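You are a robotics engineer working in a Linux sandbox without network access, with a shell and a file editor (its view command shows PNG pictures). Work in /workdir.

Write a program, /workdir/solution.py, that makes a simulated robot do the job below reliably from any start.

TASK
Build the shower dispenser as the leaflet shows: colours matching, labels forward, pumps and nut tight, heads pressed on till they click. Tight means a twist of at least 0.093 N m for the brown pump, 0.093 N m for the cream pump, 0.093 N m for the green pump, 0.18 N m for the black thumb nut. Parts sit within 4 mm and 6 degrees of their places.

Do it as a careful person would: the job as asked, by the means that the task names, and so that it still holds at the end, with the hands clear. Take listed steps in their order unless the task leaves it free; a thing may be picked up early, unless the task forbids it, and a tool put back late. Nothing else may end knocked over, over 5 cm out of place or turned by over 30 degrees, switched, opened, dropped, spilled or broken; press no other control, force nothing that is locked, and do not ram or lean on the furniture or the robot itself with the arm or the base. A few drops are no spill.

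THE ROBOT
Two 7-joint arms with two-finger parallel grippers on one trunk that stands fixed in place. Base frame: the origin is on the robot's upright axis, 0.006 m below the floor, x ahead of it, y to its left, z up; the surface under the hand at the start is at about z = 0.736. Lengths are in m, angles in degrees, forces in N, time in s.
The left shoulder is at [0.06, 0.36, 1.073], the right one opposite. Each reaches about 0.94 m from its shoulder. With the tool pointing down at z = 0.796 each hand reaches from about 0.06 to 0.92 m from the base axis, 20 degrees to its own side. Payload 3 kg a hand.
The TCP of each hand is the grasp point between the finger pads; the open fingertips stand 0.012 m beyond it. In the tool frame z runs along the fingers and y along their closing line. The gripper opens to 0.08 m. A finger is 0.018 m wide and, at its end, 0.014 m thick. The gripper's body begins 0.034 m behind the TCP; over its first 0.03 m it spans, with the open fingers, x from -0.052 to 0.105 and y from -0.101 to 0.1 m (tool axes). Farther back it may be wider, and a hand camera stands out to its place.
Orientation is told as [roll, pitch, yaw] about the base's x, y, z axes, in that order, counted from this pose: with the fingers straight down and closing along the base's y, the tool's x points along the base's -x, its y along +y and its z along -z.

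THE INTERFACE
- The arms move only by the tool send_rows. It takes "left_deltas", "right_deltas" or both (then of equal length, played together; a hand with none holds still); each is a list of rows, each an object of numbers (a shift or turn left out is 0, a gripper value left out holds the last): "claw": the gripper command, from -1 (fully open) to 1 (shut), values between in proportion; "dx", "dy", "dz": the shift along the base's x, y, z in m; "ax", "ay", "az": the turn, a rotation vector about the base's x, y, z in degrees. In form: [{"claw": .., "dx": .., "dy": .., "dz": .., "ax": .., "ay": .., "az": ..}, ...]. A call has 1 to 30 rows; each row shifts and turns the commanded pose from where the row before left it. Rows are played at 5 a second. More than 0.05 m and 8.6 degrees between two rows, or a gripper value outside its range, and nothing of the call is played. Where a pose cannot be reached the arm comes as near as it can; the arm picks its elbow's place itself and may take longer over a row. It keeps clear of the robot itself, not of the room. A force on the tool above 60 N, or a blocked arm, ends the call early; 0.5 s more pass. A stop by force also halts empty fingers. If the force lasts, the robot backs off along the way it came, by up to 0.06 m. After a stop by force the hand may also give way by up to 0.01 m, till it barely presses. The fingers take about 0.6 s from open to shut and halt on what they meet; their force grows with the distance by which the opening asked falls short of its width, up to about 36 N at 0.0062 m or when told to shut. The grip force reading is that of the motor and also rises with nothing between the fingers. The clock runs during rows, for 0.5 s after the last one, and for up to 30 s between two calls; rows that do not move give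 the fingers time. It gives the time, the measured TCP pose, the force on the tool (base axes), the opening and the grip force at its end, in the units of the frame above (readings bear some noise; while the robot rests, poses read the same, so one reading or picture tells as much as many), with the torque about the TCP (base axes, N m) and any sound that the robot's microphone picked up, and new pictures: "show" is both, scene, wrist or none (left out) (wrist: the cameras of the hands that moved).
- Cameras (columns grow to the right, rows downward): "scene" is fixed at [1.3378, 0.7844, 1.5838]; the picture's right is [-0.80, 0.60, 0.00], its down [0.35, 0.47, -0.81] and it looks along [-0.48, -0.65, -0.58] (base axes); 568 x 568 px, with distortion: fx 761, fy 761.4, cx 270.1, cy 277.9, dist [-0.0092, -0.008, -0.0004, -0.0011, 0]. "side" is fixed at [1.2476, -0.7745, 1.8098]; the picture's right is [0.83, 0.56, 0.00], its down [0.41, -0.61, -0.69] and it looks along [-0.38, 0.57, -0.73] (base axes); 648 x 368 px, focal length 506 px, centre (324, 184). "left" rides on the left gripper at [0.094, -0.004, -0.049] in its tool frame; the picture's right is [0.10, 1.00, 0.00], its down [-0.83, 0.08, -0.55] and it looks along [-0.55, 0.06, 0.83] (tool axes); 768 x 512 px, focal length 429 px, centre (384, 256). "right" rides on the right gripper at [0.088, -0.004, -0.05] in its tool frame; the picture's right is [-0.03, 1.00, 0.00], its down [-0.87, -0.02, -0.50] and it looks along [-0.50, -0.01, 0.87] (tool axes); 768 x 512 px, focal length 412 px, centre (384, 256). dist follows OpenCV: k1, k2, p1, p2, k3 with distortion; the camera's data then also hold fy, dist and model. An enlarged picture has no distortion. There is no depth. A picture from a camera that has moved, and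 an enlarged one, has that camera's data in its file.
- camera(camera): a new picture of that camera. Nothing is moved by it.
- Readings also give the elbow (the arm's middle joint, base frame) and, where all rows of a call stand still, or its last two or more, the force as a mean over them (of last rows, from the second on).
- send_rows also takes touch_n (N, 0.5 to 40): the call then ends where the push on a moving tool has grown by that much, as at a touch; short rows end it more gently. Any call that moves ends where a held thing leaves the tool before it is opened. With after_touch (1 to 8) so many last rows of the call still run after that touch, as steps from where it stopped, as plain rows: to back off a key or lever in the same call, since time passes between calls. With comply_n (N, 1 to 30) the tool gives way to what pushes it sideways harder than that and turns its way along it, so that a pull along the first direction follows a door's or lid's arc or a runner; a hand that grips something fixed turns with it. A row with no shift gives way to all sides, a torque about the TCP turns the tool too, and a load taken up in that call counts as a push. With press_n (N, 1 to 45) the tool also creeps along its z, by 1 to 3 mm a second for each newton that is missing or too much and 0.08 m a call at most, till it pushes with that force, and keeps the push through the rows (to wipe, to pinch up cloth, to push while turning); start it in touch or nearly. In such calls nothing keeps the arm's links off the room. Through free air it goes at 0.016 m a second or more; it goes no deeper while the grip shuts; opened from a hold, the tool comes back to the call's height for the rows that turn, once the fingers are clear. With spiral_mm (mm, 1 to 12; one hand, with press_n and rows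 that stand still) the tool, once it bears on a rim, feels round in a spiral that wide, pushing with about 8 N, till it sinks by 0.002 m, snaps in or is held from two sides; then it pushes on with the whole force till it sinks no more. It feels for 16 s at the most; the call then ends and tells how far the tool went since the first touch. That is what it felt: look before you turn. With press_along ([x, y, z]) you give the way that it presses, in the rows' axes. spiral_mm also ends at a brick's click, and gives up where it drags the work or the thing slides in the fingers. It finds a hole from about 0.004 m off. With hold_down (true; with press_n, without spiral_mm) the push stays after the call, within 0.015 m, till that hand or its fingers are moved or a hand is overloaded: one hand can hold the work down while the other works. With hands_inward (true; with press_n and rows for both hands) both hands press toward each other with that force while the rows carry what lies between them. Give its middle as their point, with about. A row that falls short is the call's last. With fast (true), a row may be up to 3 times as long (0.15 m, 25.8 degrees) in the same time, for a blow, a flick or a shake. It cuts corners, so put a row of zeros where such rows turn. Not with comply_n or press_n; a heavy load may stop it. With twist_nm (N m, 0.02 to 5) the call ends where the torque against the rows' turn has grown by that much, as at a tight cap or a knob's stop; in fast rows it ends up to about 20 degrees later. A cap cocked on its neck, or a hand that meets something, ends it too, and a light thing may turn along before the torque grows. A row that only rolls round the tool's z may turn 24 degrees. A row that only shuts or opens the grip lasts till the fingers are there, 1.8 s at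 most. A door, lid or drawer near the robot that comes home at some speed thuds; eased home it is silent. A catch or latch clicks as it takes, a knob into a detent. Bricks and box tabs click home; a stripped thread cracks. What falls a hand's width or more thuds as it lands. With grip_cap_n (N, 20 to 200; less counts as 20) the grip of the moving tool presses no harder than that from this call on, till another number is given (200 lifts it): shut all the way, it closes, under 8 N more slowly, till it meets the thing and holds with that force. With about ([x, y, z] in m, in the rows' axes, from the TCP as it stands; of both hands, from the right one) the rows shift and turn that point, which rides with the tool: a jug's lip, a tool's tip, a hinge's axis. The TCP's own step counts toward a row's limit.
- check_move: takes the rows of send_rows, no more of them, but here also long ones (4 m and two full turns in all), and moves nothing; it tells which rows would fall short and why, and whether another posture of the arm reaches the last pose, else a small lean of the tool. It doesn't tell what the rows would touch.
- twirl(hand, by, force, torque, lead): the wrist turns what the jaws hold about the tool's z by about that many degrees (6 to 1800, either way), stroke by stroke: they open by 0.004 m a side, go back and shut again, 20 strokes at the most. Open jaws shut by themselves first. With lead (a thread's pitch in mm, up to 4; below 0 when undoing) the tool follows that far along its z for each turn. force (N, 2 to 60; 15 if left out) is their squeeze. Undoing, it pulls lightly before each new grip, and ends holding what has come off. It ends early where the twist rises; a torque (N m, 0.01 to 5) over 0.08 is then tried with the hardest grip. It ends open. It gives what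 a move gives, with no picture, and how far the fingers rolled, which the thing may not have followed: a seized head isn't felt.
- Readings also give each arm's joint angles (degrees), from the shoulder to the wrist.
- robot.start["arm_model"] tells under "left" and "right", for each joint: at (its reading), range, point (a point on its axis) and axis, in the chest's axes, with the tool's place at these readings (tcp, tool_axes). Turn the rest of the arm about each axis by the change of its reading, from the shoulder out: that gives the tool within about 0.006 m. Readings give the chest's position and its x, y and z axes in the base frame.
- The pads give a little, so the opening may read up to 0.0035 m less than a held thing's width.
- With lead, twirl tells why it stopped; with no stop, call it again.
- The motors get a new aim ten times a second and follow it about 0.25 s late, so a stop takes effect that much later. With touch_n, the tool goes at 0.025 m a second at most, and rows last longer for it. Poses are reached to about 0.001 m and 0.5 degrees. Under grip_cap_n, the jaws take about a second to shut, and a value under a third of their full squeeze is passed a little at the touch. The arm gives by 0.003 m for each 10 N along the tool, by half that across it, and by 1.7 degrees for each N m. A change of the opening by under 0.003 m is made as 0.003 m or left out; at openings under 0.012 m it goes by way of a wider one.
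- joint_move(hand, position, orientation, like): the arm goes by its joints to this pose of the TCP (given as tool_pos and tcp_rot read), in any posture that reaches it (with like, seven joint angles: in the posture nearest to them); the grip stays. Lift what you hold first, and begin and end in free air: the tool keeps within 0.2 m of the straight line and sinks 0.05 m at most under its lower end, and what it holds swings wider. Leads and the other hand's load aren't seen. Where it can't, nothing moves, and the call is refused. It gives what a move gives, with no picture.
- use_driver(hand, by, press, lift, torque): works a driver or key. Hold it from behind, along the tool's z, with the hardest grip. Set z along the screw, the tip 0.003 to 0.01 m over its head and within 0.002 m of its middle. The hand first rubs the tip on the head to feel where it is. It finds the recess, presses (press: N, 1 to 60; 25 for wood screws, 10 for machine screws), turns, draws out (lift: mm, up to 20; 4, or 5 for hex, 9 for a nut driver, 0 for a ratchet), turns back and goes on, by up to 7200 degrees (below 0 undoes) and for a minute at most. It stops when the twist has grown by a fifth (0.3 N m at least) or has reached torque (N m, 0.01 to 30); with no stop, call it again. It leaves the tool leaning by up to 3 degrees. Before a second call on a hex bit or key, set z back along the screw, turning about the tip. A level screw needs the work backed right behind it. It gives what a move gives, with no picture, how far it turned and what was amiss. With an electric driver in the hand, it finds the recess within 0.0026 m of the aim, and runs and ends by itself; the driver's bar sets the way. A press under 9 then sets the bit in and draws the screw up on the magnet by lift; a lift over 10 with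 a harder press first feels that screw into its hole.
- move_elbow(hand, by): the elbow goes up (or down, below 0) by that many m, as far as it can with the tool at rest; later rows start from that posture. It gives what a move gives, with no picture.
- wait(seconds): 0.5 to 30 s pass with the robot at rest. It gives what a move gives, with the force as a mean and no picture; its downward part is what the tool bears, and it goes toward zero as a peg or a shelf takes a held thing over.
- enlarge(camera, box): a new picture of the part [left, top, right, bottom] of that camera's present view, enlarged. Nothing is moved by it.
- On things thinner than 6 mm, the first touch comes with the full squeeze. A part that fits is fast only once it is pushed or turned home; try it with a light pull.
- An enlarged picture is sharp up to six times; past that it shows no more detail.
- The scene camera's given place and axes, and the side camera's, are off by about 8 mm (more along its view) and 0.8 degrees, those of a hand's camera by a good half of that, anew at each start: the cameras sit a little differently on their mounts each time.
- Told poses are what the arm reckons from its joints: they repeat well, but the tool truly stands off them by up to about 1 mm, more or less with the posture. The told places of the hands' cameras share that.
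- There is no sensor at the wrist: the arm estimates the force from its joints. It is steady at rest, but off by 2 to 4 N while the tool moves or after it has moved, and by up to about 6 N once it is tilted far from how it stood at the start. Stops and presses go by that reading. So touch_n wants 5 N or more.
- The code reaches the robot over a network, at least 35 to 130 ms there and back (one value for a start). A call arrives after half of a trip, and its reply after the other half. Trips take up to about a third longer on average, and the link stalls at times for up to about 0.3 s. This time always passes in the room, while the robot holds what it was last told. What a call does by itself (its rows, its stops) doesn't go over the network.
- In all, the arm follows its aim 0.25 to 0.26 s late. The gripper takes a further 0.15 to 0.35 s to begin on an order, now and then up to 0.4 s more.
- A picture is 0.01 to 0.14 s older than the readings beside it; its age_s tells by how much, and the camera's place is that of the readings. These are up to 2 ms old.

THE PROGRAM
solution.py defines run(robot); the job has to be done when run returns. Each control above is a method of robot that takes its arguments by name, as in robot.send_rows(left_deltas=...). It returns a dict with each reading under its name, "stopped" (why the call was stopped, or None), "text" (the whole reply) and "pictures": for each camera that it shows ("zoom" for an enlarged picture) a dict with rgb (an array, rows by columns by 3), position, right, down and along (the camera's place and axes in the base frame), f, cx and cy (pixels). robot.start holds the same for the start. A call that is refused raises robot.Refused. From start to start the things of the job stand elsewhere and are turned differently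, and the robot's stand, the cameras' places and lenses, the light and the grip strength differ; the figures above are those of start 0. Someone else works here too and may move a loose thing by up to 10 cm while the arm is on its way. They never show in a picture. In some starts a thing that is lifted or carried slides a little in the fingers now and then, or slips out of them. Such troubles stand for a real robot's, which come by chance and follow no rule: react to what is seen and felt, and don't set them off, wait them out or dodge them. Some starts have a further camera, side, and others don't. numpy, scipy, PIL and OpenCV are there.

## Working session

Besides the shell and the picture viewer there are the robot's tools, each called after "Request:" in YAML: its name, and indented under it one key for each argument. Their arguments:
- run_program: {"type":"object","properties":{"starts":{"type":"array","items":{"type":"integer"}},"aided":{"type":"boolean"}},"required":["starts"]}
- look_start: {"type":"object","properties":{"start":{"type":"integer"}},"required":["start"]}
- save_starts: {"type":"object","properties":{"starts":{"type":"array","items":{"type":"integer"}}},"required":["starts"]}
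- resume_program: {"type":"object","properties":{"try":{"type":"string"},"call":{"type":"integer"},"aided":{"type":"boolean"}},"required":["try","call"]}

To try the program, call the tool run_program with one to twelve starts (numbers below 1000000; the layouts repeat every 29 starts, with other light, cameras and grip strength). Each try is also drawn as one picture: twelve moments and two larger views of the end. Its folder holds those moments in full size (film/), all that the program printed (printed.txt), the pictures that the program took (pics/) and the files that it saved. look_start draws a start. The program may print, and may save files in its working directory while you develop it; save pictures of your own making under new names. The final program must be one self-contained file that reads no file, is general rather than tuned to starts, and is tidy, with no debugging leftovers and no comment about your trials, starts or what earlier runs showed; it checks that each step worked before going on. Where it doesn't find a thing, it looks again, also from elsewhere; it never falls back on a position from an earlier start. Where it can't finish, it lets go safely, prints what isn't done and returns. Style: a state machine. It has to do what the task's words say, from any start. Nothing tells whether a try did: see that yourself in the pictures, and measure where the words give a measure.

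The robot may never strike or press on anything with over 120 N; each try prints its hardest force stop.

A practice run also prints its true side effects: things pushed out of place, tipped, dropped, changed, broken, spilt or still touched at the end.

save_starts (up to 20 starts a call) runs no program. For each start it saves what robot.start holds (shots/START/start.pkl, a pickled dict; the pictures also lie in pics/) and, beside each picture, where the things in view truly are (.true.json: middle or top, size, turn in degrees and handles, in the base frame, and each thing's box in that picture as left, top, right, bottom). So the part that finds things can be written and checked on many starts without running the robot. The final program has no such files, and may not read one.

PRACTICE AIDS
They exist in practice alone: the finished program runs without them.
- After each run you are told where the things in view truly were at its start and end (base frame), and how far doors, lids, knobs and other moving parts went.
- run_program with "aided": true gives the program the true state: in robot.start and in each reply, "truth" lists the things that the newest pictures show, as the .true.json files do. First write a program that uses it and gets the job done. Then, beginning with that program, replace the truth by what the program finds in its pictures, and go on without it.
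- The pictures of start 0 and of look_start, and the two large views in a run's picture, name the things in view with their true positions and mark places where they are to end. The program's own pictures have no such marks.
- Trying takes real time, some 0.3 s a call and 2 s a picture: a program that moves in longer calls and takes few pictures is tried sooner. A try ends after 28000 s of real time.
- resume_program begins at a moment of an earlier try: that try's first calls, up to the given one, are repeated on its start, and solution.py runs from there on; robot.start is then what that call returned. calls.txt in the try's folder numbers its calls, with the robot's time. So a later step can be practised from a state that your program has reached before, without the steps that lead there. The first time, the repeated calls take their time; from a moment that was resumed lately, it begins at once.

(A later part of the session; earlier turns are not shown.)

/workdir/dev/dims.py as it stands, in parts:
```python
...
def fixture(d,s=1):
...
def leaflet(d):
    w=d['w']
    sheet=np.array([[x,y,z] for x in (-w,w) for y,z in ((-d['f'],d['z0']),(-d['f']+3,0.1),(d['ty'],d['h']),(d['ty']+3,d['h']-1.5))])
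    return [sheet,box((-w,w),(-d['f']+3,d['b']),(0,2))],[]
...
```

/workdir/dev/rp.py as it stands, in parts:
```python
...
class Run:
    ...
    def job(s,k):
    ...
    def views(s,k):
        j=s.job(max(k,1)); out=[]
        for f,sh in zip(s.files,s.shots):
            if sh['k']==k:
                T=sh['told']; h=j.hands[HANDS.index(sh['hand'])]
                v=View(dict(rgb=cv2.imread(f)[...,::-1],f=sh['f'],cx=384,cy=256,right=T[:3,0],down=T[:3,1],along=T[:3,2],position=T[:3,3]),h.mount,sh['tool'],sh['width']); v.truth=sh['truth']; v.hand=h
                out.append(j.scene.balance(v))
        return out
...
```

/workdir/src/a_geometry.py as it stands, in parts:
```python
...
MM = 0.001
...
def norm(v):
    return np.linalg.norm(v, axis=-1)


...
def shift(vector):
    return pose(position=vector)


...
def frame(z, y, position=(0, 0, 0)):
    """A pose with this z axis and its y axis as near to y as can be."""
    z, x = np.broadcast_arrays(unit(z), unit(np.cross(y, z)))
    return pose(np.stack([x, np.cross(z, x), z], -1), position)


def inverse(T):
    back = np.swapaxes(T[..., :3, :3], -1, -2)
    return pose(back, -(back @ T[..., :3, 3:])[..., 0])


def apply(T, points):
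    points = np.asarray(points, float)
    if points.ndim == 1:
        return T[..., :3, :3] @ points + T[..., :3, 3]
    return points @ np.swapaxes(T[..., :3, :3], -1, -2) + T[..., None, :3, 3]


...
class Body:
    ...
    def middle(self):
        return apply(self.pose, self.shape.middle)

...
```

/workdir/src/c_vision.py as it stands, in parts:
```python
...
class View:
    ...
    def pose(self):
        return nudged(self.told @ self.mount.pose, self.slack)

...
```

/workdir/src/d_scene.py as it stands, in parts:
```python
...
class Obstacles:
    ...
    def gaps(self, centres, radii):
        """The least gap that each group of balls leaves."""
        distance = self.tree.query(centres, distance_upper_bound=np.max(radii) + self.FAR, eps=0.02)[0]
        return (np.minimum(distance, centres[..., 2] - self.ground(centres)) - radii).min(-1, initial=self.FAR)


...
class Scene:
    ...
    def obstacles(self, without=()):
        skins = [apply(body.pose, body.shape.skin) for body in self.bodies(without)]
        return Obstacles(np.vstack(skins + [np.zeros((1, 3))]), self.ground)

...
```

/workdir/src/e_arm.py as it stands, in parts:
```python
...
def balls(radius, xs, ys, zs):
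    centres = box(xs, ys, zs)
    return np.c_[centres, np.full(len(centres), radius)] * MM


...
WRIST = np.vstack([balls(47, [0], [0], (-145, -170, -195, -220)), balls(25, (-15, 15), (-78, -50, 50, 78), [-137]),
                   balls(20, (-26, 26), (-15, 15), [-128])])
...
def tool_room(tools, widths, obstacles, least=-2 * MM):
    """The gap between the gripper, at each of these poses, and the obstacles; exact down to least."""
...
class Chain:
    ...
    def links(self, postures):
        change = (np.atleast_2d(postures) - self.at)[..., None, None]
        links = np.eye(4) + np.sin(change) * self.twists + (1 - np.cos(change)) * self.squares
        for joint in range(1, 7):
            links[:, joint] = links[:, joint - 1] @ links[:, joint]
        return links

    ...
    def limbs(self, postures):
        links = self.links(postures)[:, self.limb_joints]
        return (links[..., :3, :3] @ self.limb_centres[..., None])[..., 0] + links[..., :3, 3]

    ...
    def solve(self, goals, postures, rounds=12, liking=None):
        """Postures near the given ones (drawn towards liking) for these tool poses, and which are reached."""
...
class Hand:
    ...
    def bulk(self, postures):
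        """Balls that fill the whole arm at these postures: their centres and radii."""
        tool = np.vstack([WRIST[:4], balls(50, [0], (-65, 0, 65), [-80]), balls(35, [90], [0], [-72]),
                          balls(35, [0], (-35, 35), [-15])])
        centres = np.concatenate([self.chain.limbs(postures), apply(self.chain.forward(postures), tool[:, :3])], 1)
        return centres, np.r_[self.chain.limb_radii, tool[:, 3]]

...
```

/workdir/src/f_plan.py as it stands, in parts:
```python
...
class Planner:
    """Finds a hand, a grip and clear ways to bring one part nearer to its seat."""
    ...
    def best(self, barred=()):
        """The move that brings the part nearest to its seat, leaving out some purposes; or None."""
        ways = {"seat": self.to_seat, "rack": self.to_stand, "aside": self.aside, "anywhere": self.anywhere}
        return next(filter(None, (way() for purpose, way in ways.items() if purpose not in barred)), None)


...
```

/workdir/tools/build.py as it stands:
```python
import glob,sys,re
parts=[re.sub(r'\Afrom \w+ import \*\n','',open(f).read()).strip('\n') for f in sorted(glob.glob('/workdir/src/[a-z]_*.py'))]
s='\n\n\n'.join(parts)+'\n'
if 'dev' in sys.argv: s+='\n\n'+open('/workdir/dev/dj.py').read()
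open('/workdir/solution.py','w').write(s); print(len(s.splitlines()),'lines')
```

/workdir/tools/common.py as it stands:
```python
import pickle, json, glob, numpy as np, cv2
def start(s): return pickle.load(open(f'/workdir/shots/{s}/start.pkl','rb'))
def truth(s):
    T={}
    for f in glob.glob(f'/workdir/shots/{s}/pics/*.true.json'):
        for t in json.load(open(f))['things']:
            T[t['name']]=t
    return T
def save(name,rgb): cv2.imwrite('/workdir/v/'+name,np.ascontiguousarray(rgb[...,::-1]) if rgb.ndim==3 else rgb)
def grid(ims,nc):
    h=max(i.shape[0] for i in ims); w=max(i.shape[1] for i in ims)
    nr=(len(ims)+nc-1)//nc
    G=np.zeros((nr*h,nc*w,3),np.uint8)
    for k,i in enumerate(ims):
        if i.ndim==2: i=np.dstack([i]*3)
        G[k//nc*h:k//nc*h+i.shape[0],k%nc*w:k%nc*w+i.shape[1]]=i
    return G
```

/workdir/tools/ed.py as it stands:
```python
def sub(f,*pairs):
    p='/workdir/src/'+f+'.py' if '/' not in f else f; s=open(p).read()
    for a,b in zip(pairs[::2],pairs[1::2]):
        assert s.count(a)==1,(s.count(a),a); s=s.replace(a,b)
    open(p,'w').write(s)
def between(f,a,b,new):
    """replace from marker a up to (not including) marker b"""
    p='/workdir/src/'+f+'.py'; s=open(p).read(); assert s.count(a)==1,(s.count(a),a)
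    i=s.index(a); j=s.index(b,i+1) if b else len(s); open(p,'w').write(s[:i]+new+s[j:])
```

View /workdir/v/a.png

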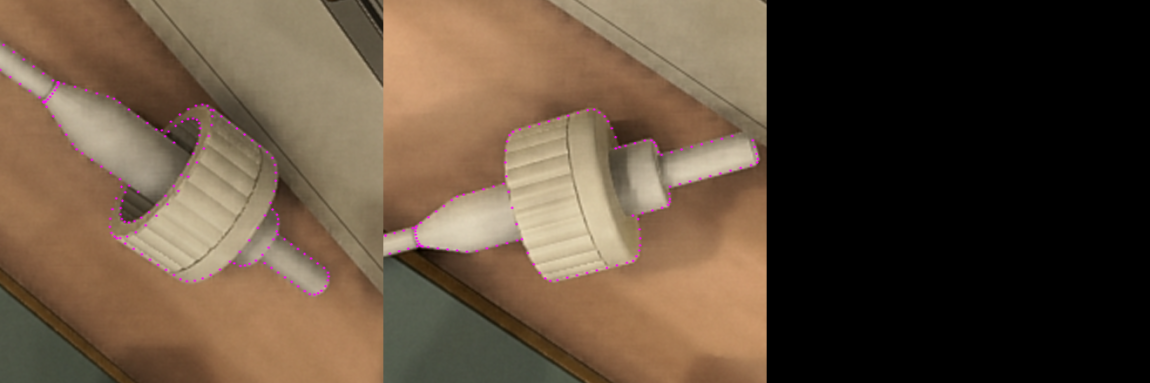

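```bash
cd /workdir; grep -E "#(19[3-7]|21[0-4]) " runs/039_start51/log.txt | cut -c1-420; grep -l "leant on" runs/03*/log.txt; grep -h -o "hardest press of base, trunk or arm so far: [0-9]* N" runs/03*/log.txt | sort | uniq -c; cd dev; cat > t85.py <<'E'
from rp import *
R=Run('039_start51')
for k in (50,56,62):
    j=R.job(k); h=j.hands[1]; S=j.scene
    print(k,np.degrees(h.posture).round(0),h.pose[:3].round(3).tolist())
    L=h.chain.limbs(h.posture[None])[0]; ob=S.obstacles([h.load])
    for c,r in zip(L,h.chain.limb_radii): print('   ',c.round(3),round(r,3),'gap %.1f'%(ob.gaps(c[None],r)/MM),(apply(inverse(S.fixture.pose),c)/MM).round())
print(S.basket.pose[:3,3],apply(S.basket.pose,S.basket.shape.corners).min(0),apply(S.basket.pose,S.basket.shape.corners).max(0),S.table[2,3])
E
OPENBLAS_NUM_THREADS=1 python t85.py; sed -n 1,125p ../src/e_arm.py
```

```text
   #195 r send_ [0.8, -5.4, 0.0]  z 0.8386 F [0.5, 1.3, -3.1] Tz -0.02 w 44.8 g 36.9  | the right wrist leant on something, up to 7 N
   #196 r send_ [0.0, 0.0, -41.0] {touch_n: 6} z 0.8324 F [0.2, 0.7, -3.1] Tz -0.13 w 44.8 g 36.6 STOP row 6: the arm was blocked (hand on something outside) | the right wrist leant on something, up to 69 N hardest press of base, trunk or arm so far: 69 N stops so far: 1
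   #197 r send_ [-8.8, 5.4, 5.6] {touch_n: 20} z 0.8376 F [-0.3, 0.2, -4.2] Tz -0.09 w 44.8 g 36.9  | the right wrist leant on something, up to 7 N hardest press of base, trunk or arm so far: 69 N stops so far: 1
   #212 r send_ [-0.8, -0.4, 0.3]  z 0.8328 F [2.0, 1.6, -2.6] Tz 0.0 w 44.8 g 37.0  | hardest press of base, trunk or arm so far: 69 N stops so far: 1
   #213 r send_ [0.0, 0.0, -41.0] {touch_n: 6} z 0.8228 F [1.6, 1.4, -2.1] Tz 0.11 w 44.8 g 37.2 STOP row 4: the arm was blocked | the right wrist leant on something, up to 20 N hardest press of base, trunk or arm so far: 69 N stops so far: 2
   #214 r send_ [1.4, 0.1, 10.2] {touch_n: 20} z 0.8336 F [2.0, 1.7, -3.3] Tz 0.01 w 44.8 g 37.0  | hardest press of base, trunk or arm so far: 69 N stops so far: 2
runs/032_start15/log.txt
runs/039_start30/log.txt
runs/039_start51/log.txt
    145 hardest press of base, trunk or arm so far: 31 N
    255 hardest press of base, trunk or arm so far: 69 N
50 [  1.  59. -14.  84.  65. 119.  25.] [[-0.028, 0.873, -0.486, 0.596], [-0.002, 0.486, 0.874, -0.263], [1.0, 0.025, -0.012, 0.832]]
    [ 0.06  -0.36   1.073] 0.08 gap 25.0 [-390.  571.  340.]
    [ 0.128 -0.359  1.113] 0.073 gap 25.0 [-378.  504.  380.]
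    [ 0.196 -0.358  1.154] 0.065 gap 25.0 [-366.  437.  420.]
    [ 0.264 -0.356  1.194] 0.058 gap 25.0 [-354.  370.  460.]
    [ 0.367 -0.433  1.178] 0.057 gap 25.0 [-414.  257.  444.]
    [ 0.371 -0.394  1.169] 0.057 gap 25.0 [-375.  259.  436.]
    [ 0.375 -0.356  1.161] 0.057 gap 25.0 [-336.  261.  427.]
    [ 0.38  -0.317  1.152] 0.057 gap 25.0 [-297.  263.  419.]
    [ 0.471 -0.385  1.171] 0.06 gap 25.0 [-349.  162.  438.]
    [ 0.5   -0.396  1.132] 0.06 gap 25.0 [-356.  131.  399.]
    [ 0.529 -0.408  1.093] 0.06 gap 25.0 [-363.  101.  360.]
    [ 0.319 -0.366  1.179] 0.057 gap 25.0 [-355.  315.  446.]
    [ 0.431 -0.383  1.157] 0.057 gap 25.0 [-354.  202.  423.]
    [ 0.653 -0.468  0.909] 0.052 gap 25.0 [-402.  -31.  175.]
    [ 0.679 -0.453  0.924] 0.052 gap 25.0 [-383.  -55.  190.]
    [ 0.706 -0.438  0.939] 0.052 gap 25.0 [-364.  -79.  205.]
    [ 0.732 -0.423  0.954] 0.052 gap 25.0 [-345. -102.  221.]
    [ 0.582 -0.403  1.074] 0.045 gap 25.0 [-350.   49.  340.]
    [ 0.624 -0.4    1.059] 0.045 gap 25.0 [-340.    9.  325.]
    [ 0.661 -0.401  1.035] 0.045 gap 25.0 [-335.  -28.  302.]
    [ 0.696 -0.409  1.   ] 0.045 gap 25.0 [-338.  -64.  267.]
56 [-31.  50.  25. 113.  71.  77.  24.] [[-0.0, 1.0, 0.012, 0.592], [-0.002, -0.012, 1.0, -0.214], [1.0, 0.0, 0.002, 0.823]]
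    [ 0.06  -0.36   1.073] 0.08 gap 25.0 [-390.  571.  340.]
    [ 0.112 -0.391  1.124] 0.073 gap 25.0 [-412.  514.  391.]
    [ 0.164 -0.422  1.175] 0.065 gap 25.0 [-434.  458.  441.]
    [ 0.216 -0.453  1.225] 0.058 gap 25.0 [-456.  402.  492.]
    [ 0.314 -0.533  1.199] 0.057 gap 25.0 [-520.  293.  466.]
    [ 0.323 -0.496  1.212] 0.057 gap 25.0 [-482.  289.  479.]
    [ 0.332 -0.46   1.226] 0.057 gap 25.0 [-445.  286.  492.]
    [ 0.341 -0.423  1.239] 0.057 gap 25.0 [-407.  283.  505.]
    [ 0.422 -0.493  1.197] 0.06 gap 25.0 [-464.  192.  464.]
    [ 0.442 -0.483  1.152] 0.06 gap 25.0 [-450.  174.  419.]
    [ 0.462 -0.472  1.108] 0.06 gap 25.0 [-436.  156.  374.]
    [ 0.272 -0.465  1.222] 0.057 gap 25.0 [-460.  345.  489.]
    [ 0.381 -0.482  1.195] 0.057 gap 25.0 [-460.  234.  461.]
    [ 0.543 -0.421  0.898] 0.052 gap 25.0 [-374.   84.  165.]
    [ 0.574 -0.422  0.912] 0.052 gap 25.0 [-369.   53.  179.]
    [ 0.605 -0.422  0.926] 0.052 gap 25.0 [-365.   23.  192.]
    [ 0.636 -0.423  0.939] 0.052 gap 25.0 [-360.   -8.  206.]
    [ 0.512 -0.462  1.082] 0.045 gap 25.0 [-419.  108.  349.]
    [ 0.551 -0.455  1.062] 0.045 gap 25.0 [-406.   71.  328.]
    [ 0.583 -0.446  1.033] 0.045 gap 25.0 [-392.   40.  300.]
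    [ 0.61  -0.436  0.992] 0.045 gap 25.0 [-377.   15.  259.]
62 [-30.  47.  24. 128. 106.  71.   3.] [[0.0, 0.857, 0.515, 0.587], [0.0, -0.515, 0.857, -0.224], [1.0, 0.0, -0.0, 0.792]]
    [ 0.06  -0.36   1.073] 0.08 gap 25.0 [-392.  567.  340.]
    [ 0.11  -0.389  1.127] 0.073 gap 25.0 [-412.  513.  394.]
    [ 0.16  -0.418  1.181] 0.065 gap 25.0 [-433.  459.  447.]
    [ 0.21  -0.447  1.235] 0.058 gap 25.0 [-453.  405.  501.]
    [ 0.308 -0.529  1.216] 0.057 gap 25.0 [-518.  295.  482.]
    [ 0.317 -0.492  1.227] 0.057 gap 25.0 [-480.  292.  494.]
    [ 0.326 -0.454  1.239] 0.057 gap 25.0 [-442.  289.  506.]
    [ 0.335 -0.417  1.251] 0.057 gap 25.0 [-403.  286.  518.]
    [ 0.411 -0.482  1.193] 0.06 gap 25.0 [-455.  201.  460.]
    [ 0.421 -0.469  1.146] 0.06 gap 25.0 [-441.  193.  412.]
    [ 0.431 -0.457  1.098] 0.06 gap 25.0 [-427.  185.  365.]
    [ 0.266 -0.46   1.234] 0.057 gap 25.0 [-457.  348.  501.]
    [ 0.369 -0.474  1.199] 0.057 gap 25.0 [-453.  243.  466.]
    [ 0.467 -0.393  0.88 ] 0.052 gap 25.0 [-358.  160.  147.]
    [ 0.496 -0.41   0.882] 0.052 gap 25.0 [-370.  128.  148.]
    [ 0.525 -0.428  0.883] 0.052 gap 25.0 [-383.   97.  150.]
    [ 0.554 -0.445  0.885] 0.052 gap 25.0 [-395.   65.  151.]
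    [ 0.47  -0.463  1.057] 0.045 gap 25.0 [-427.  145.  324.]
    [ 0.5   -0.468  1.026] 0.045 gap 25.0 [-427.  115.  292.]
    [ 0.524 -0.468  0.988] 0.045 gap 25.0 [-422.   92.  255.]
    [ 0.541 -0.459  0.942] 0.045 gap 25.0 [-411.   76.  208.]
[ 0.54827681 -0.59927853  0.72462965] [ 0.3645598  -0.73887968  0.72462965] [ 0.73199382 -0.45967738  0.80762965] 0.7246296516009755
from d_scene import *
# ---------------------------------------------------------------- the arms

TOOL_DOWN = np.diag([-1.0, 1.0, -1.0])
WIDEST, EMPTY = 0.08, 0.8 * MM
SLIDING_ONLY = 9  # the cost of a grip that is not trusted to bear the part


class Trouble(Exception):
    """A step did not work out; the state machine decides how to go on."""


def balls(radius, xs, ys, zs):
    centres = box(xs, ys, zs)
    return np.c_[centres, np.full(len(centres), radius)] * MM


# Balls (x, y, z, radius) that fill one finger, counted from its pad, and the gripper's body, in tool axes.
FINGER = np.vstack([balls(3, (-6.3, 0, 6.3), (3, 7.3, 11.7), (9.3, 3, -3)), balls(7, (-4, 4), [17.3], [-28])]
                   + [balls(4.5, (-5.5, 0, 5.5), [y], [z]) for y, z in ((12, -9), (15.5, -15), (19, -21))])
PALM = np.vstack([balls(10, (-9, 9), np.linspace(-89, 89, 15), [-44]), balls(22, [0], np.linspace(-80, 80, 11), [-60]),
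                  balls(28, [0], np.linspace(-76, 76, 7), (-84, -106)), balls(9, [-44], (-9, 9), (-56, -67, -78)),
                  balls(7, (-10.5, 10.5), (-94.5, 94.5), (-42, -54)), balls(25, [100], [0], [-68])]
                 + [balls(11, [x], [0], [z]) for x, z in ((38, -92), (53, -86), (68, -80))])
WRIST = np.vstack([balls(47, [0], [0], (-145, -170, -195, -220)), balls(25, (-15, 15), (-78, -50, 50, 78), [-137]),
                   balls(20, (-26, 26), (-15, 15), [-128])])


def pads(width):
    return [(FINGER + [0, width / 2, 0, 0]) * [1, side, 1, 1] for side in (-1, 1)]


def tool_room(tools, widths, obstacles, least=-2 * MM):
    """The gap between the gripper, at each of these poses, and the obstacles; exact down to least."""
    room = np.full(len(tools), Obstacles.FAR)
    groups = [(PALM, 0, 1.5 * MM), (FINGER, 1, 0), (FINGER * [1, -1, 1, 1], -1, 0), (WRIST, 0, 4 * MM)]
    for group, side, allowance in groups:
        hopeful = room > least
        places = (tools @ shift(np.multiply.outer(widths, side * Y / 2)))[hopeful]
        room[hopeful] = np.minimum(room[hopeful], obstacles.gaps(apply(places, group[:, :3]), group[:, 3] + allowance))
    return room


class Chain:
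    """The kinematics of one arm, for many postures at once."""

    def __init__(self, model, chest):
        self.at = np.radians(model["at"])
        self.low, self.high = np.radians(model["range"]).T
        self.points, self.axes = apply(chest, model["point"]), unit(model["axis"]) @ chest[:3, :3].T
        self.tool = chest @ pose(Rotation.from_matrix(np.transpose(model["tool_axes"])).as_matrix(), model["tcp"])
        self.twists = np.zeros((7, 4, 4))
        self.twists[:, :3, :3] = np.cross(np.eye(3), self.axes[:, None])
        self.twists[:, :3, 3] = np.cross(self.points, self.axes)
        self.squares = self.twists @ self.twists
        self.rest = np.radians([0, 20, 0, 95, 0, 70, -45])
        shoulder, upper, elbow, wrist = self.points[1:5]
        forearm = self.axes[4] * np.sign(self.axes[4] @ (wrist - elbow))
        limbs = [(1, shoulder + k * (upper - shoulder), 0.08 - 0.03 * k) for k in (0, 0.25, 0.5, 0.75)]
        limbs += [(3, elbow + k * self.axes[3], 0.057) for k in (-0.06, -0.02, 0.02, 0.06)]
        limbs += [(3, wrist - k * forearm, 0.06) for k in (0.33, 0.28, 0.23)]
        limbs += [(joint, (elbow + end) / 2, 0.057)
                  for joint, end in ((2, upper + 0.25 * (shoulder - upper)), (3, wrist - 0.3 * forearm))]
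        inward = -np.sign(shoulder[1]) * self.axes[5]
        limbs += [(4, wrist + k * inward, 0.052) for k in (-0.012, 0.022, 0.056, 0.09)]
        limbs += [(4, wrist - back * forearm + k * inward, 0.045)
                  for back, k in ((0.185, 0.035), (0.15, 0.062), (0.11, 0.08), (0.06, 0.088))]
        self.limb_joints, self.limb_centres, self.limb_radii = (np.array(column) for column in zip(*limbs))

    def links(self, postures):
        change = (np.atleast_2d(postures) - self.at)[..., None, None]
        links = np.eye(4) + np.sin(change) * self.twists + (1 - np.cos(change)) * self.squares
        for joint in range(1, 7):
            links[:, joint] = links[:, joint - 1] @ links[:, joint]
        return links

    def forward(self, postures):
        return self.links(postures)[:, -1] @ self.tool

    def limbs(self, postures):
        links = self.links(postures)[:, self.limb_joints]
        return (links[..., :3, :3] @ self.limb_centres[..., None])[..., 0] + links[..., :3, 3]

    def jacobian(self, postures):
        links = self.links(postures)
        tools = links[:, -1] @ self.tool
        axes = np.einsum("njab,jb->nja", links[..., :3, :3], self.axes)
        points = np.einsum("njab,jb->nja", links[..., :3, :3], self.points) + links[..., :3, 3]
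        return tools, np.concatenate([np.cross(axes, tools[:, None, :3, 3] - points), axes], 2).transpose(0, 2, 1)

    def solve(self, goals, postures, rounds=12, liking=None):
        """Postures near the given ones (drawn towards liking) for these tool poses, and which are reached."""
        postures = np.array(np.broadcast_to(postures, (len(goals), 7)))
        for k in range(rounds):
            tools, jacobian = self.jacobian(postures)
            error = difference(tools, goals)[..., None]
            drift = np.zeros_like(postures)
            if liking is not None and k < rounds - 6:
                drift = (liking - postures) * [0, 0.2, 0.4, 0.1, 0.25, 0.1, 0]
                drift += 0.8 * (np.clip(postures, self.low + 0.4, self.high - 0.4) - postures)
            elif np.abs(error).max(initial=0) < 1e-4:
                break
            back = jacobian.transpose(0, 2, 1)
            step = drift + (back @ np.linalg.solve(jacobian @ back + 4e-4 * np.eye(6),
                                                   error - jacobian @ drift[..., None]))[..., 0]
            step *= 0.5 / np.maximum(np.abs(step).max(1, keepdims=True), 0.5)
            postures = np.clip(postures + step, self.low + 0.06, self.high - 0.06)
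        return postures, norm(error[..., 0]) < 1e-3

    def postures_for(self, goals, swivel=0.0):
        """A natural posture for each tool pose, with the elbow swung out by about swivel radians."""
        seeds = np.tile(self.rest, (len(goals), 1))
        wrists = goals[:, :3, 3] - 0.2 * goals[:, :3, 2] - self.points[0]
        seeds[:, 0] = np.radians(heading(wrists)) * self.axes[0, 2] - 0.8 * swivel
        seeds[:, 2] = swivel
        tools, jacobian = self.jacobian(seeds)
        local = np.swapaxes(tools[:, :3, :3], 1, 2) @ goals[:, :3, :3]
        roll = np.arctan2(local[:, 1, 0] - local[:, 0, 1], local[:, 0, 0] + local[:, 1, 1])
        seeds[:, 6] += roll * (jacobian[:, 3:, 6] * tools[:, :3, 2]).sum(1)
        return self.solve(goals, seeds, 22, seeds)

    def strain(self, postures):
        """How awkward postures are: 0 for easy ones, above 1 near a joint's stop or a singularity."""
        postures = np.atleast_2d(postures)
        jacobian = self.jacobian(postures)[1] * np.array([1, 1, 1, 0.4, 0.4, 0.4])[:, None]
```

View /workdir/runs/039_start51/film.png

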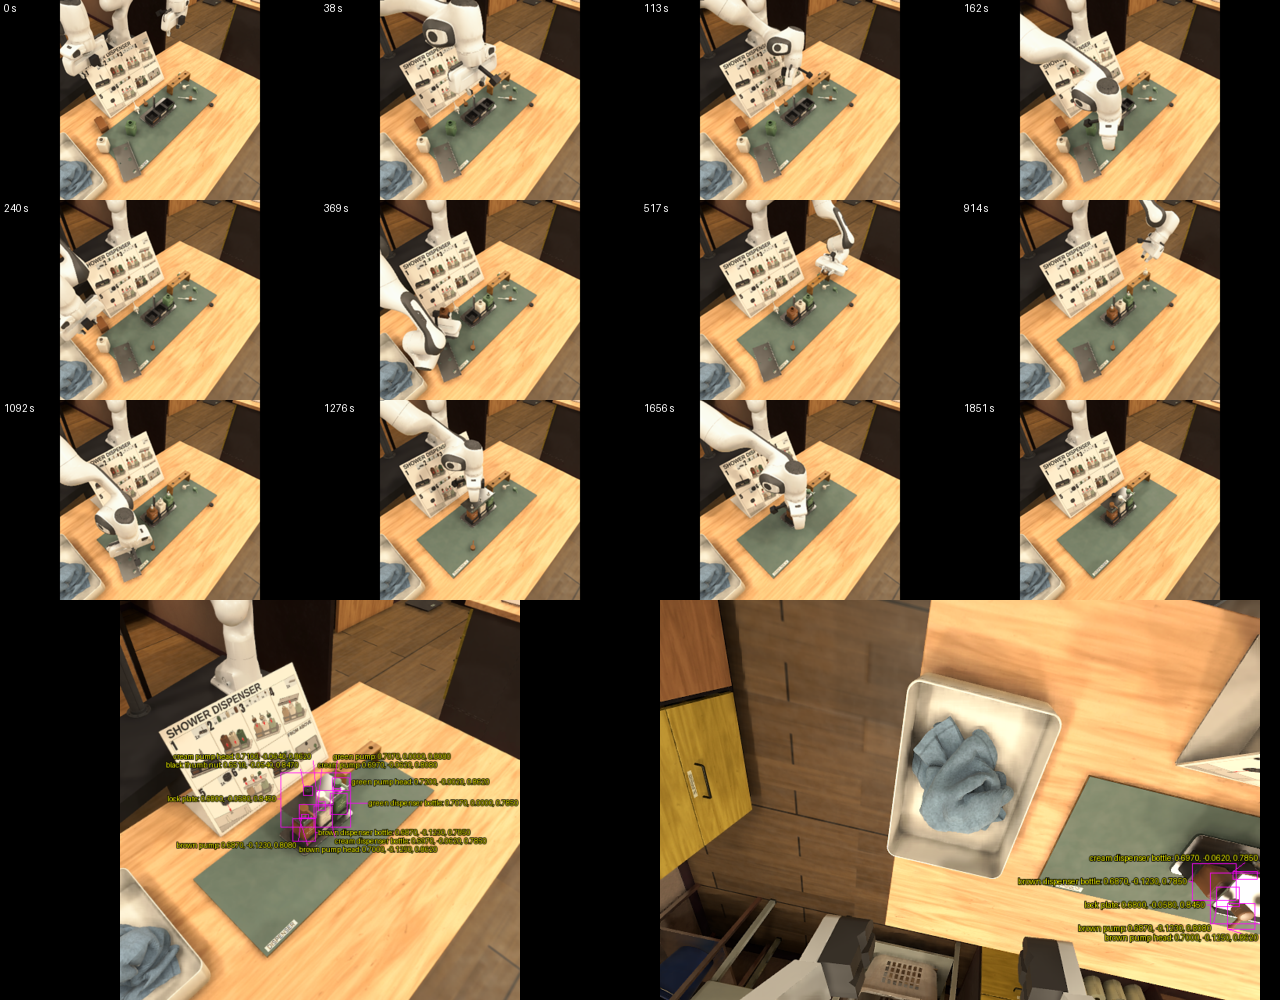

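```bash
cd /workdir; for r in 032_start15 039_start30; do grep -B3 -A1 "leant on" runs/$r/log.txt | cut -c1-260; done; grep -l "leant on" runs/*/log.txt runs/*/printed.txt; grep -h -o "| .*" runs/03*/log.txt | sed -E 's/[0-9.-]+/N/g' | sort | uniq -c | sort -rn | cut -c1-200 | head -30; cd dev; cat > t85.py <<'E'
from rp import *
R=Run('039_start51')
for k in (50,56):
    j=R.job(k); h=j.hands[1]; S=j.scene; ob=S.obstacles([h.load])
    w=apply(h.chain.links(h.posture)[0,4],h.chain.points[4]); F=frame(h.pose[:3,2],np.cross(h.pose[:3,2],w-h.pose[:3,3]),h.pose[:3,3]); print('wrist at',(apply(inverse(F),w)/MM).round())
    P=apply(inverse(F),ob.points)/MM; P=P[(P[:,2]<-150)&(P[:,2]>-330)]
    print(k,'room %.1f'%(tool_room(h.pose[None],h.width,ob)[0]/MM))
    for z in range(-310,-240,10):
        Q=P[np.abs(P[:,2]-z)<5]
        if len(Q): q=Q[norm(Q[:,:2]).argmin()]; print('  ',q.round(),norm(q[:2]).round())
E
OPENBLAS_NUM_THREADS=1 python t85.py
```

```text
    = tilt 0.3/0 err [ 0.  -0.1 -0.5] yaw 0.3 True holder err [-0.3  0.8  0.1] -0.3 hold [ 0.5 -0.2 -0.5 -0.5 -0.3  0.3] cpu 0
[47] SET_DOWN brown bottle t=260
   #151 r send_ [0.2, 0.7, -0.1]  z 0.8358 F [-2.5, -3.5, -0.1] Tz 0.34 w 45.4 g 65.3  | 
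   #152 r send_ [0.0, 0.0, -41.0] {touch_n: 6} z 0.7956 F [-2.3, -2.8, 2.5] Tz 0.37 w 45.4 g 65.2 STOP row 11: touch | the right wrist leant on something, up to 19 N
[48] RELEASE brown bottle t=264
   #153 r send_  {w: 53.5} z 0.7952 F [-3.2, -1.9, -0.4] Tz 0.31 w 53.6 g 0.1  | the right wrist leant on something, up to 4 N
   #154 r send_ [0.0, 0.0, 50.0] {touch_n: 15} z 0.8456 F [-2.0, -3.1, -2.7] Tz 0.36 w 53.6 g 0.2  | 
   #48 r send_  {w: 14.0} z 0.8102 F [-1.1, 0.9, 0.5] Tz -0.04 w 14.0 g 0.1  | 
    = tilt 3.5/3 err [-0.   0.5  0.6] yaw 0.3 True cpu 0
[6] GRASP steel plate t=117
   #50 r send_ [18.5, -1.6, -46.5] {touch_n: 7} z 0.7664 F [-1.1, 0.6, 0.0] Tz -0.12 w 14.0 g 0.0  | the right upper arm leant on something, up to 18 N
   #51 r send_  {w: 0.0} z 0.7649 F [-2.0, 0.7, 0.5] Tz -0.08 w 2.1 g 67.0  | the right upper arm leant on something, up to 13 N
   #52 r send_ [0.0, 0.0, 10.0] {touch_n: 15} z 0.7736 F [-2.1, 0.6, -1.6] Tz -0.09 w 2.1 g 66.8  | the right upper arm leant on something, up to 12 N
   #53 r send_ [-0.1, 1.1, 52.8] {touch_n: 15} z 0.8267 F [-0.8, 0.5, -1.2] Tz -0.09 w 2.1 g 67.0  | 
runs/025_start2/log.txt
runs/027_start0/log.txt
runs/027_start1/log.txt
runs/032_start15/log.txt
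runs/039_start30/log.txt
runs/039_start51/log.txt
   7273 | 
    244 | hardest press of base, trunk or arm so far: N N stops so far: N
    229 | fingers rolled: N strokes: N
    137 | hardest press of base, trunk or arm so far: N N
     82 | heard: snap
      6 | heard: thud
      5 | hardest press of base, trunk or arm so far: N N stops so far: N fingers rolled: N strokes: N
      5 | hardest press of base, trunk or arm so far: N N fingers rolled: N strokes: N
      3 | the right wrist leant on something, up to N N hardest press of base, trunk or arm so far: N N stops so far: N
      3 | the right wrist leant on something, up to N N
      3 | the right upper arm leant on something, up to N N
      3 | heard: snap hardest press of base, trunk or arm so far: N N stops so far: N
      3 | heard: snap hardest press of base, trunk or arm so far: N N
wrist at [  88.    0. -207.]
50 room 6.1
   [ -18.  -27. -305.] 33.0
   [ -22.  -20. -295.] 30.0
   [ -23.  -18. -290.] 29.0
   [ -23.  -18. -284.] 29.0
   [ -20.  -23. -274.] 30.0
   [ -15.  -34. -264.] 37.0
   [ -10.  -45. -255.] 46.0
wrist at [  88.    0. -207.]
56 room 3.8
   [ -13.   -6. -309.] 15.0
   [ -14.   -5. -303.] 15.0
   [ -13.   -6. -288.] 15.0
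   [ -14.   -6. -279.] 15.0
   [ -14.   -5. -274.] 15.0
   [  10.  -59. -265.] 60.0
   [  37. -119. -255.] 125.0
```

```bash
cd /workdir/dev; cat > t85.py <<'E'
from rp import *
for name,k,dz in (('032_start15',48,None),('039_start30',7,np.array([0.1,-1.1,-61.8])*MM)):
    R=Run(name); j=R.job(k); h=j.hands[1]; S=j.scene; ob=S.obstacles([h.load])
    if dz is not None:
        print('above',np.degrees(h.posture).round(1),'before',np.degrees(R.snaps[k-1][1]['hands'][1]['posture']).round(1))
        h.pose=shift(dz)@h.pose; h.posture=h.chain.solve(h.pose[None],h.posture)[0][0]
    print(name,np.degrees(h.posture).round(1),h.pose[:3].round(3).tolist(),'room %.1f'%(tool_room(h.pose[None],h.width,ob)[0]/MM))
    w=apply(h.chain.links(h.posture)[0,4],h.chain.points[4]); F=frame(h.pose[:3,2],np.cross(h.pose[:3,2],w-h.pose[:3,3]),h.pose[:3,3])
    P=apply(inverse(F),ob.points)/MM
    for z in range(-310,-140,20):
        Q=P[np.abs(P[:,2]-z)<10]
        if len(Q) and norm(Q[:,:2]).min()<90: q=Q[norm(Q[:,:2]).argmin()]; print('  ',q.round(),norm(q[:2]).round())
    for i,(c,r) in enumerate(zip(h.chain.limbs(h.posture[None])[0],h.chain.limb_radii)):
        d=norm(ob.points-c)
        if d.min()-r<0.06: print('   ',i,c.round(3),round(r,3),'gap %.1f'%((d.min()-r)/MM),ob.points[d.argmin()].round(3))
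    print('leaflet',apply(S.leaflet.pose,S.leaflet.shape.corners).round(3).tolist())
    t=R.views(k if dz is not None else k-2)[-1].truth; print([ (n,v['centre'],v.get('size'),v['yaw']) for n,v in t.items() if 'leaflet' in n or 'basket' in n or 'tub' in n], S.leaflet.middle.round(3))
E
OPENBLAS_NUM_THREADS=1 python t85.py; grep -n "hardest press" ../runs/039_start30/log.txt | head -2 | cut -c1-250;  grep -n "hardest press" ../runs/032_start15/log.txt | head -2 | cut -c1-250
```

```text
032_start15 [  34.2   42.6  -18.8  122.5 -126.6   60.5   -5.5] [[0.145, -0.494, 0.857, 0.671], [-0.079, -0.87, -0.487, -0.322], [0.986, 0.003, -0.165, 0.796]] room 7.4
   [  -1.    2. -302.] 2.0
   [  -4.    1. -300.] 4.0
   [ -15.   13. -280.] 20.0
   [ -44.    9. -259.] 45.0
   [ -77.    2. -238.] 77.0
   [ -87.   -7. -141.] 87.0
leaflet [[0.475, -0.193, 0.728], [0.472, -0.193, 0.726], [0.337, -0.202, 0.985], [0.333, -0.203, 0.984], [0.29, -0.206, 0.726], [0.447, 0.212, 0.728], [0.444, 0.212, 0.726], [0.308, 0.203, 0.985], [0.305, 0.202, 0.984], [0.261, 0.199, 0.726]]
[('shower dispenser leaflet', [0.37, 0.003, 0.854], [0.404, 0.185, 0.255], 94.0), ('pyjama basket', [0.626, -0.621, 0.769], [0.317, 0.251, 0.086], -177.0)] [0.368 0.003 0.855]
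above [  37.8   69.3  -27.4   56.    19.9   40.3 -159.4] before [  41.1   67.3  -28.7   63.8   23.    35.8 -161.1]
039_start30 [  35.7   77.8  -26.3   48.9   20.2   38.5 -158. ] [[0.93, -0.045, 0.365, 0.845], [-0.036, -0.999, -0.033, -0.057], [0.367, 0.018, -0.93, 0.765]] room 5.6
    4 [ 0.372 -0.247  1.094] 0.057 gap 31.9 [ 0.382 -0.245  1.005]
    5 [ 0.354 -0.216  1.076] 0.057 gap 18.4 [ 0.379 -0.214  1.005]
    6 [ 0.336 -0.185  1.059] 0.057 gap 9.8 [ 0.374 -0.18   1.004]
    7 [ 0.318 -0.153  1.042] 0.057 gap 8.4 [ 0.372 -0.151  1.004]
    8 [ 0.417 -0.141  1.1  ] 0.06 gap 44.3 [ 0.373 -0.143  1.005]
    9 [ 0.459 -0.132  1.074] 0.06 gap 49.9 [ 0.373 -0.139  1.005]
    12 [ 0.393 -0.168  1.076] 0.057 gap 16.0 [ 0.376 -0.171  1.005]
    14 [ 0.685 -0.059  0.925] 0.052 gap 34.3 [ 0.638 -0.02   0.864]
    15 [ 0.675 -0.027  0.92 ] 0.052 gap 14.8 [ 0.638 -0.02   0.864]
    16 [0.664 0.005 0.914] 0.052 gap 9.0 [ 0.637 -0.017  0.864]
    20 [ 0.615 -0.008  0.946] 0.045 gap 39.8 [ 0.635 -0.018  0.864]
leaflet [[0.526, -0.238, 0.739], [0.382, -0.249, 1.005], [0.379, -0.25, 1.004], [0.334, -0.253, 0.736], [0.522, -0.238, 0.736], [0.492, 0.182, 0.739], [0.348, 0.17, 1.005], [0.345, 0.17, 1.004], [0.3, 0.166, 0.736], [0.489, 0.181, 0.736]]
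[('shower dispenser leaflet', [0.416, -0.037, 0.869], [0.421, 0.193, 0.266], 95.0), ('pyjama basket', [0.665, -0.573, 0.777], [0.313, 0.223, 0.08], -176.0)] [ 0.413 -0.036  0.871]
```

```bash
cd /workdir/tools; cat > e6.py <<'E'
from ed import *
sub('e_arm','''WRIST = np.vstack([balls(47, [0], [0], (-145, -170, -195, -220)), balls(25, (-15, 15), (-78, -50, 50, 78), [-137]),
                   balls(20, (-26, 26), (-15, 15), [-128])])''','''WRIST = np.vstack([balls(47, [0], [0], np.linspace(-145, -260, 6)), balls(25, (-15, 15), (-78, -50, 50, 78), [-137]),
                   balls(20, (-26, 26), (-15, 15), [-128])])''',
'''        limbs += [(joint, (elbow + end) / 2, 0.057)
''','''        limbs += [(joint, (elbow + end) / 2 + k * self.axes[3], 0.059) for k in (-0.03, 0.03)
''',
'''WRIST[:4], balls(50''','''WRIST[:6], balls(50''')
E
PYTHONPATH=. python e6.py; cd ../dev; OPENBLAS_NUM_THREADS=1 python t85.py | grep -E "room|gap"; cd ..; python tools/lg.py 039_start37 -v | grep -B32 -A22 "does not go" | cut -c1-170
```

```text
032_start15 [  34.2   42.6  -18.8  122.5 -126.6   60.5   -5.5] [[0.145, -0.494, 0.857, 0.671], [-0.079, -0.87, -0.487, -0.322], [0.986, 0.003, -0.165, 0.796]] room -22.7
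039_start30 [  35.7   77.8  -26.3   48.9   20.2   38.5 -158. ] [[0.93, -0.045, 0.365, 0.845], [-0.036, -0.999, -0.033, -0.057], [0.367, 0.018, -0.93, 0.765]] room 5.6
    4 [ 0.372 -0.247  1.094] 0.057 gap 31.9 [ 0.382 -0.245  1.005]
    5 [ 0.354 -0.216  1.076] 0.057 gap 18.4 [ 0.379 -0.214  1.005]
    6 [ 0.336 -0.185  1.059] 0.057 gap 9.8 [ 0.374 -0.18   1.004]
    7 [ 0.318 -0.153  1.042] 0.057 gap 8.4 [ 0.372 -0.151  1.004]
    8 [ 0.417 -0.141  1.1  ] 0.06 gap 44.3 [ 0.373 -0.143  1.005]
    9 [ 0.459 -0.132  1.074] 0.06 gap 49.9 [ 0.373 -0.139  1.005]
    12 [ 0.407 -0.192  1.089] 0.059 gap 29.7 [ 0.378 -0.196  1.005]
    14 [ 0.38  -0.145  1.063] 0.059 gap -0.9 [ 0.373 -0.143  1.005]
    16 [ 0.685 -0.059  0.925] 0.052 gap 34.3 [ 0.638 -0.02   0.864]
    17 [ 0.675 -0.027  0.92 ] 0.052 gap 14.8 [ 0.638 -0.02   0.864]
    18 [0.664 0.005 0.914] 0.052 gap 9.0 [ 0.637 -0.017  0.864]
    22 [ 0.615 -0.008  0.946] 0.045 gap 39.8 [ 0.635 -0.018  0.864]
114 PLAN bnu seat right lean 0 w 24.5 cost 1.0 [ 0. 0. 15.]
115 #442 r  {w: 36.5} z 1.1931 F [-0.8, 0.1, 0.8] w 36.3 g 0.0  |
115 #447 r  {w: 36.5} z 0.7980 F [0.2, -0.8, 0.5] w 36.3 g 0.1  |
115 APPRO bnu tilt 0.0/0 err [-0.9 2. 1.2] yaw -8.9 cpu 0
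116 #449 r [-0.7, 2.0, -50.0] {touch_n: 7} z 0.7490 F [-0.7, -0.5, 0.9] w 36.3 g 0.0  |
116 #450 r  {w: 0.0} z 0.7491 F [-0.7, -0.5, 0.9] w 24.6 g 51.9  |
116 #451 r [0.0, 0.0, 10.0] {touch_n: 15} z 0.7586 F [-0.2, -0.6, -0.7] w 24.6 g 52.2  |
116 #452 r [0.0, 0.0, 50.0] {touch_n: 15} z 0.8088 F [-0.7, 0.4, 0.1] w 24.6 g 51.6  |
117 GAUGE bnu tilt 0.6/0 err [-0.9 1.1 0.5] yaw -8.9 hold [ 0.1 -0. 1.1 0.1 0.6 0. ]
119 AIM bnu tilt 0.3/0 err [-1.9 0.3 1.4] yaw -9.1 misfit 0.4 30.1 0.3 mate [0.6 0.2] hold [ 0.1 0. 0.9 -0.4 0.6 0. ]
120 #477 r [0.1, 0.4, -0.7]  z 0.8945 F [-1.9, 1.2, 0.5] w 24.6 g 52.4  |
120 #478 r [0.0, 0.0, -36.0] {touch_n: 6} z 0.8764 F [-1.0, 0.2, 1.6] w 24.6 g 51.8 STOP row 9: touch |
120 #479 r [0.0, 0.0, 3.0]  z 0.8794 F [-1.0, 0.0, 0.3] w 24.6 g 52.0  |
120 #480 r [1.3, 0.0, 0.0]  z 0.8794 F [-1.1, 0.2, 0.4] w 24.6 g 52.1  |
120 #481 r [0.0, 0.0, -21.7] {touch_n: 6} z 0.8764 F [-1.1, 0.7, 1.3] w 24.6 g 52.5 STOP row 4: touch |
120 #482 r [0.0, 0.0, 3.0]  z 0.8798 F [-1.5, 0.2, 0.1] w 24.6 g 52.2  |
120 #483 r [-2.6, -0.0, 0.0]  z 0.8796 F [-0.1, 0.2, 0.9] w 24.6 g 51.8  |
120 #484 r [0.0, 0.0, -21.7] {touch_n: 6} z 0.8755 F [-0.1, 0.5, 1.8] w 24.6 g 51.8 STOP row 4: touch |
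120 #485 r [0.0, 0.0, 3.0]  z 0.8783 F [-0.7, 1.2, 1.1] w 24.6 g 51.6  |
120 #486 r [1.9, 1.2, 0.0]  z 0.8783 F [-1.3, 0.4, 1.4] w 24.6 g 52.1  |
120 #487 r [0.0, 0.0, -20.8] {touch_n: 6} z 0.8766 F [-0.6, 0.2, 1.8] w 24.6 g 52.1 STOP row 3: touch |
120 #488 r [0.0, 0.0, 3.0]  z 0.8794 F [-0.8, 0.0, 0.4] w 24.6 g 51.6  |
120 #489 r [-1.3, -2.3, 0.0]  z 0.8794 F [-0.8, 0.7, 0.8] w 24.6 g 51.8  |
120 #490 r [0.0, 0.0, -21.9] {touch_n: 6} z 0.8757 F [-1.4, 0.4, 1.5] w 24.6 g 52.1 STOP row 4: touch |
120 #491 r [0.0, 0.0, 3.0]  z 0.8793 F [-1.6, 0.2, 0.6] w 24.6 g 51.6  |
120 #492 r [-0.0, 2.3, 0.0]  z 0.8784 F [-0.8, -0.1, 0.9] w 24.6 g 51.8  |
120 #493 r [0.0, 0.0, -21.0] {touch_n: 6} z 0.8764 F [-1.1, 0.4, 1.8] w 24.6 g 52.1 STOP row 4: touch |
120 #494 r [0.0, 0.0, 3.0]  z 0.8794 F [-0.5, 0.7, -0.1] w 24.6 g 52.0  |
120 #495 r [1.3, -2.2, 0.0]  z 0.8791 F [-1.3, 1.2, 0.6] w 24.6 g 52.0  |
120 #496 r [0.0, 0.0, -21.7] {touch_n: 6} z 0.8762 F [-0.1, 1.4, 1.2] w 24.6 g 51.8 STOP row 4: touch |
120 #497 r [0.0, 0.0, 3.0]  z 0.8792 F [-0.6, 1.3, -0.1] w 24.6 g 51.8  |
120 INSER bnu misfit 1.9 16.5 0.2 False pecks 7
120 Trouble: the black nut does not go into its place
121 #498 r [-0.8, 0.8, 15.2] {touch_n: 20} z 0.8946 F [0.0, -1.0, 0.4] w 24.6 g 52.5  |
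122 GAUGE bnu tilt 0.6/0 err [-1.7 0.4 1. ] yaw -9.0 misfit 0.5 30.6 0.6 hold [ 0. -0.1 1.4 -0.5 0.8 0. ]
123 PLAN bnu seat right lean 1 w 26.6 cost 0.4 [-0. 0. 17.]
125 AIM bnu tilt 0.2/1 err [-1.1 -1.2 0.7] yaw -9.0 misfit 1.1 30.3 0.2 mate [-0.4 1. ] hold [-0. 0.3 -0.3 0.4 0. -0. ]
126 #516 r [0.3, 0.1, 0.1]  z 0.8940 F [-0.5, 0.3, 0.8] w 24.6 g 52.3  |
126 #517 r [0.0, 0.0, -36.0] {touch_n: 6} z 0.8762 F [-1.4, 0.2, 2.0] w 24.6 g 51.7 STOP row 9: touch |
126 #518 r [0.0, 0.0, 3.0]  z 0.8795 F [-1.3, 0.1, 0.6] w 24.6 g 52.1  |
126 #519 r [0.6, 1.1, 0.0]  z 0.8795 F [-1.7, -0.1, 0.6] w 24.6 g 52.1  |
126 #520 r [0.0, 0.0, -21.3] {touch_n: 6} z 0.8763 F [-1.7, 0.2, 1.7] w 24.6 g 52.0 STOP row 4: touch |
126 #521 r [0.0, 0.0, 3.0]  z 0.8797 F [-2.1, -0.3, 0.7] w 24.6 g 52.0  |
126 #522 r [-1.3, -2.3, 0.0]  z 0.8793 F [-1.4, 0.3, 0.4] w 24.6 g 52.1  |
126 #523 r [0.0, 0.0, -21.4] {touch_n: 6} z 0.8757 F [-1.3, -0.5, 1.0] w 24.6 g 52.1 STOP row 4: touch |
126 #524 r [0.0, 0.0, 3.0]  z 0.8788 F [-0.9, 0.2, -0.4] w 24.6 g 51.6  |
126 #525 r [-0.0, 2.3, 0.0]  z 0.8785 F [-0.4, -0.1, 0.4] w 24.6 g 52.0  |
126 #526 r [0.0, 0.0, -20.8] {touch_n: 6} z 0.8762 F [-0.8, 0.4, 1.2] w 24.6 g 52.0 STOP row 4: touch |
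126 #527 r [0.0, 0.0, 3.0]  z 0.8790 F [-0.5, 0.9, 0.4] w 24.6 g 51.7  |
126 #528 r [1.3, -2.2, 0.0]  z 0.8792 F [-0.5, 1.2, 0.6] w 24.6 g 52.2  |
126 #529 r [0.0, 0.0, -21.3] {touch_n: 6} z 0.8763 F [-1.1, 0.8, 2.2] w 24.6 g 52.4 STOP row 4: touch |
126 #530 r [0.0, 0.0, 3.0]  z 0.8786 F [-1.6, 0.7, 1.8] w 24.6 g 52.1  |
126 #531 r [-2.0, 1.1, 0.0]  z 0.8794 F [-1.0, 1.0, 1.4] w 24.6 g 51.8  |
126 #532 r [0.0, 0.0, -21.4] {touch_n: 6} z 0.8758 F [-0.8, 0.3, 2.7] w 24.6 g 51.9 STOP row 4: touch |
126 #533 r [0.0, 0.0, 3.0]  z 0.8786 F [-0.3, 0.3, 1.2] w 24.6 g 52.0  |
```

```bash
cd /workdir/dev; cat > t86.py <<'E'
"""moves that the arm model would now refuse, and what is planned in their place"""
from rp import *
import os
names=[d.split('/')[-1] for d in sorted(glob.glob('/workdir/runs/0[34][0-9]*')) if os.path.exists(d+'/snaps.pkl')]
for name in names[int(sys.argv[1])::2]:
    try: R=Run(name)
    except Exception: continue
    last=None; done=set()
    for k,(st,d) in enumerate(R.snaps):
        if st=='plan': last=k
        if st in('release','grasp','gauge','shove') and last and last not in done:
            j=R.job(k); h=min(j.hands,key=lambda h:h.pose[2,3]); ob=j.scene.obstacles([j.part]); pose_,q=h.pose,h.posture
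            if st=='grasp': pose_=h.pose@shift(0.05*Z); q=h.chain.solve(pose_[None],q)[0][0]
            w=ob.gaps(apply(pose_,WRIST[4:6,:3]),WRIST[4:6,3]+4*MM); l=ob.gaps(h.chain.limbs(q[None])[0,11:15],h.chain.limb_radii[11:15]+6*MM)
            if min(w,l)<0.5*MM:
                done.add(last); j=R.job(last); t0=time.time(); P=Planner(j.scene,j.hands,j.part); m=P.best(() if j.part in j.due and j.part.faced else ['seat'])
                print(name,last,st,j.part.name,'wrist %.0f elbow %.0f'%(w/MM,l/MM),'->',m and (m.purpose,round(m.cost,1)),'%.0fs'%(time.time()-t0),flush=True)
E
export OPENBLAS_NUM_THREADS=1; timeout 570 python t86.py 0 > /tmp/a0 2>&1 & timeout 570 python t86.py 1 > /tmp/a1 2>&1; wait; cat /tmp/a0 /tmp/a1
```

```text
032_start15 41 release brown bottle wrist -23 elbow 25 -> ('spot', 2.5) 2s
037_start22 49 release brown bottle wrist -8 elbow 25 -> ('spot', 4.6) 3s
037_start24 133 release cream pump wrist -7 elbow 25 -> ('rack', 2.9) 4s
039_start39 105 release green pump wrist -1 elbow 25 -> ('rack', 4.0) 5s
030_start7 142 release green pump wrist -7 elbow 25 -> ('rack', 3.9) 5s
032_start4 261 grasp green head wrist 25 elbow -1 -> ('spot', 2.4) 6s
039_start30 4 grasp steel plate wrist 25 elbow -9 -> ('spot', 5.3) 3s
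039_start33 51 release brown bottle wrist -0 elbow 25 -> ('spot', 2.8) 3s
039_start51 43 gauge brown bottle wrist -16 elbow 25 -> ('spot', 3.7) 3s
039_start51 52 gauge brown bottle wrist -23 elbow 25 -> ('spot', 3.1) 1s
039_start51 58 release brown bottle wrist -31 elbow 25 -> ('spot', 2.8) 1s
```

```bash
cd /workdir; ls RESUME* STOP SURVEY 2>/dev/null; cat LIMIT; python tools/build.py dev; df -h . | tail -1
```

```text
25
2869 lines
/dev/vda        252G  7.2G   75G   9% /
```

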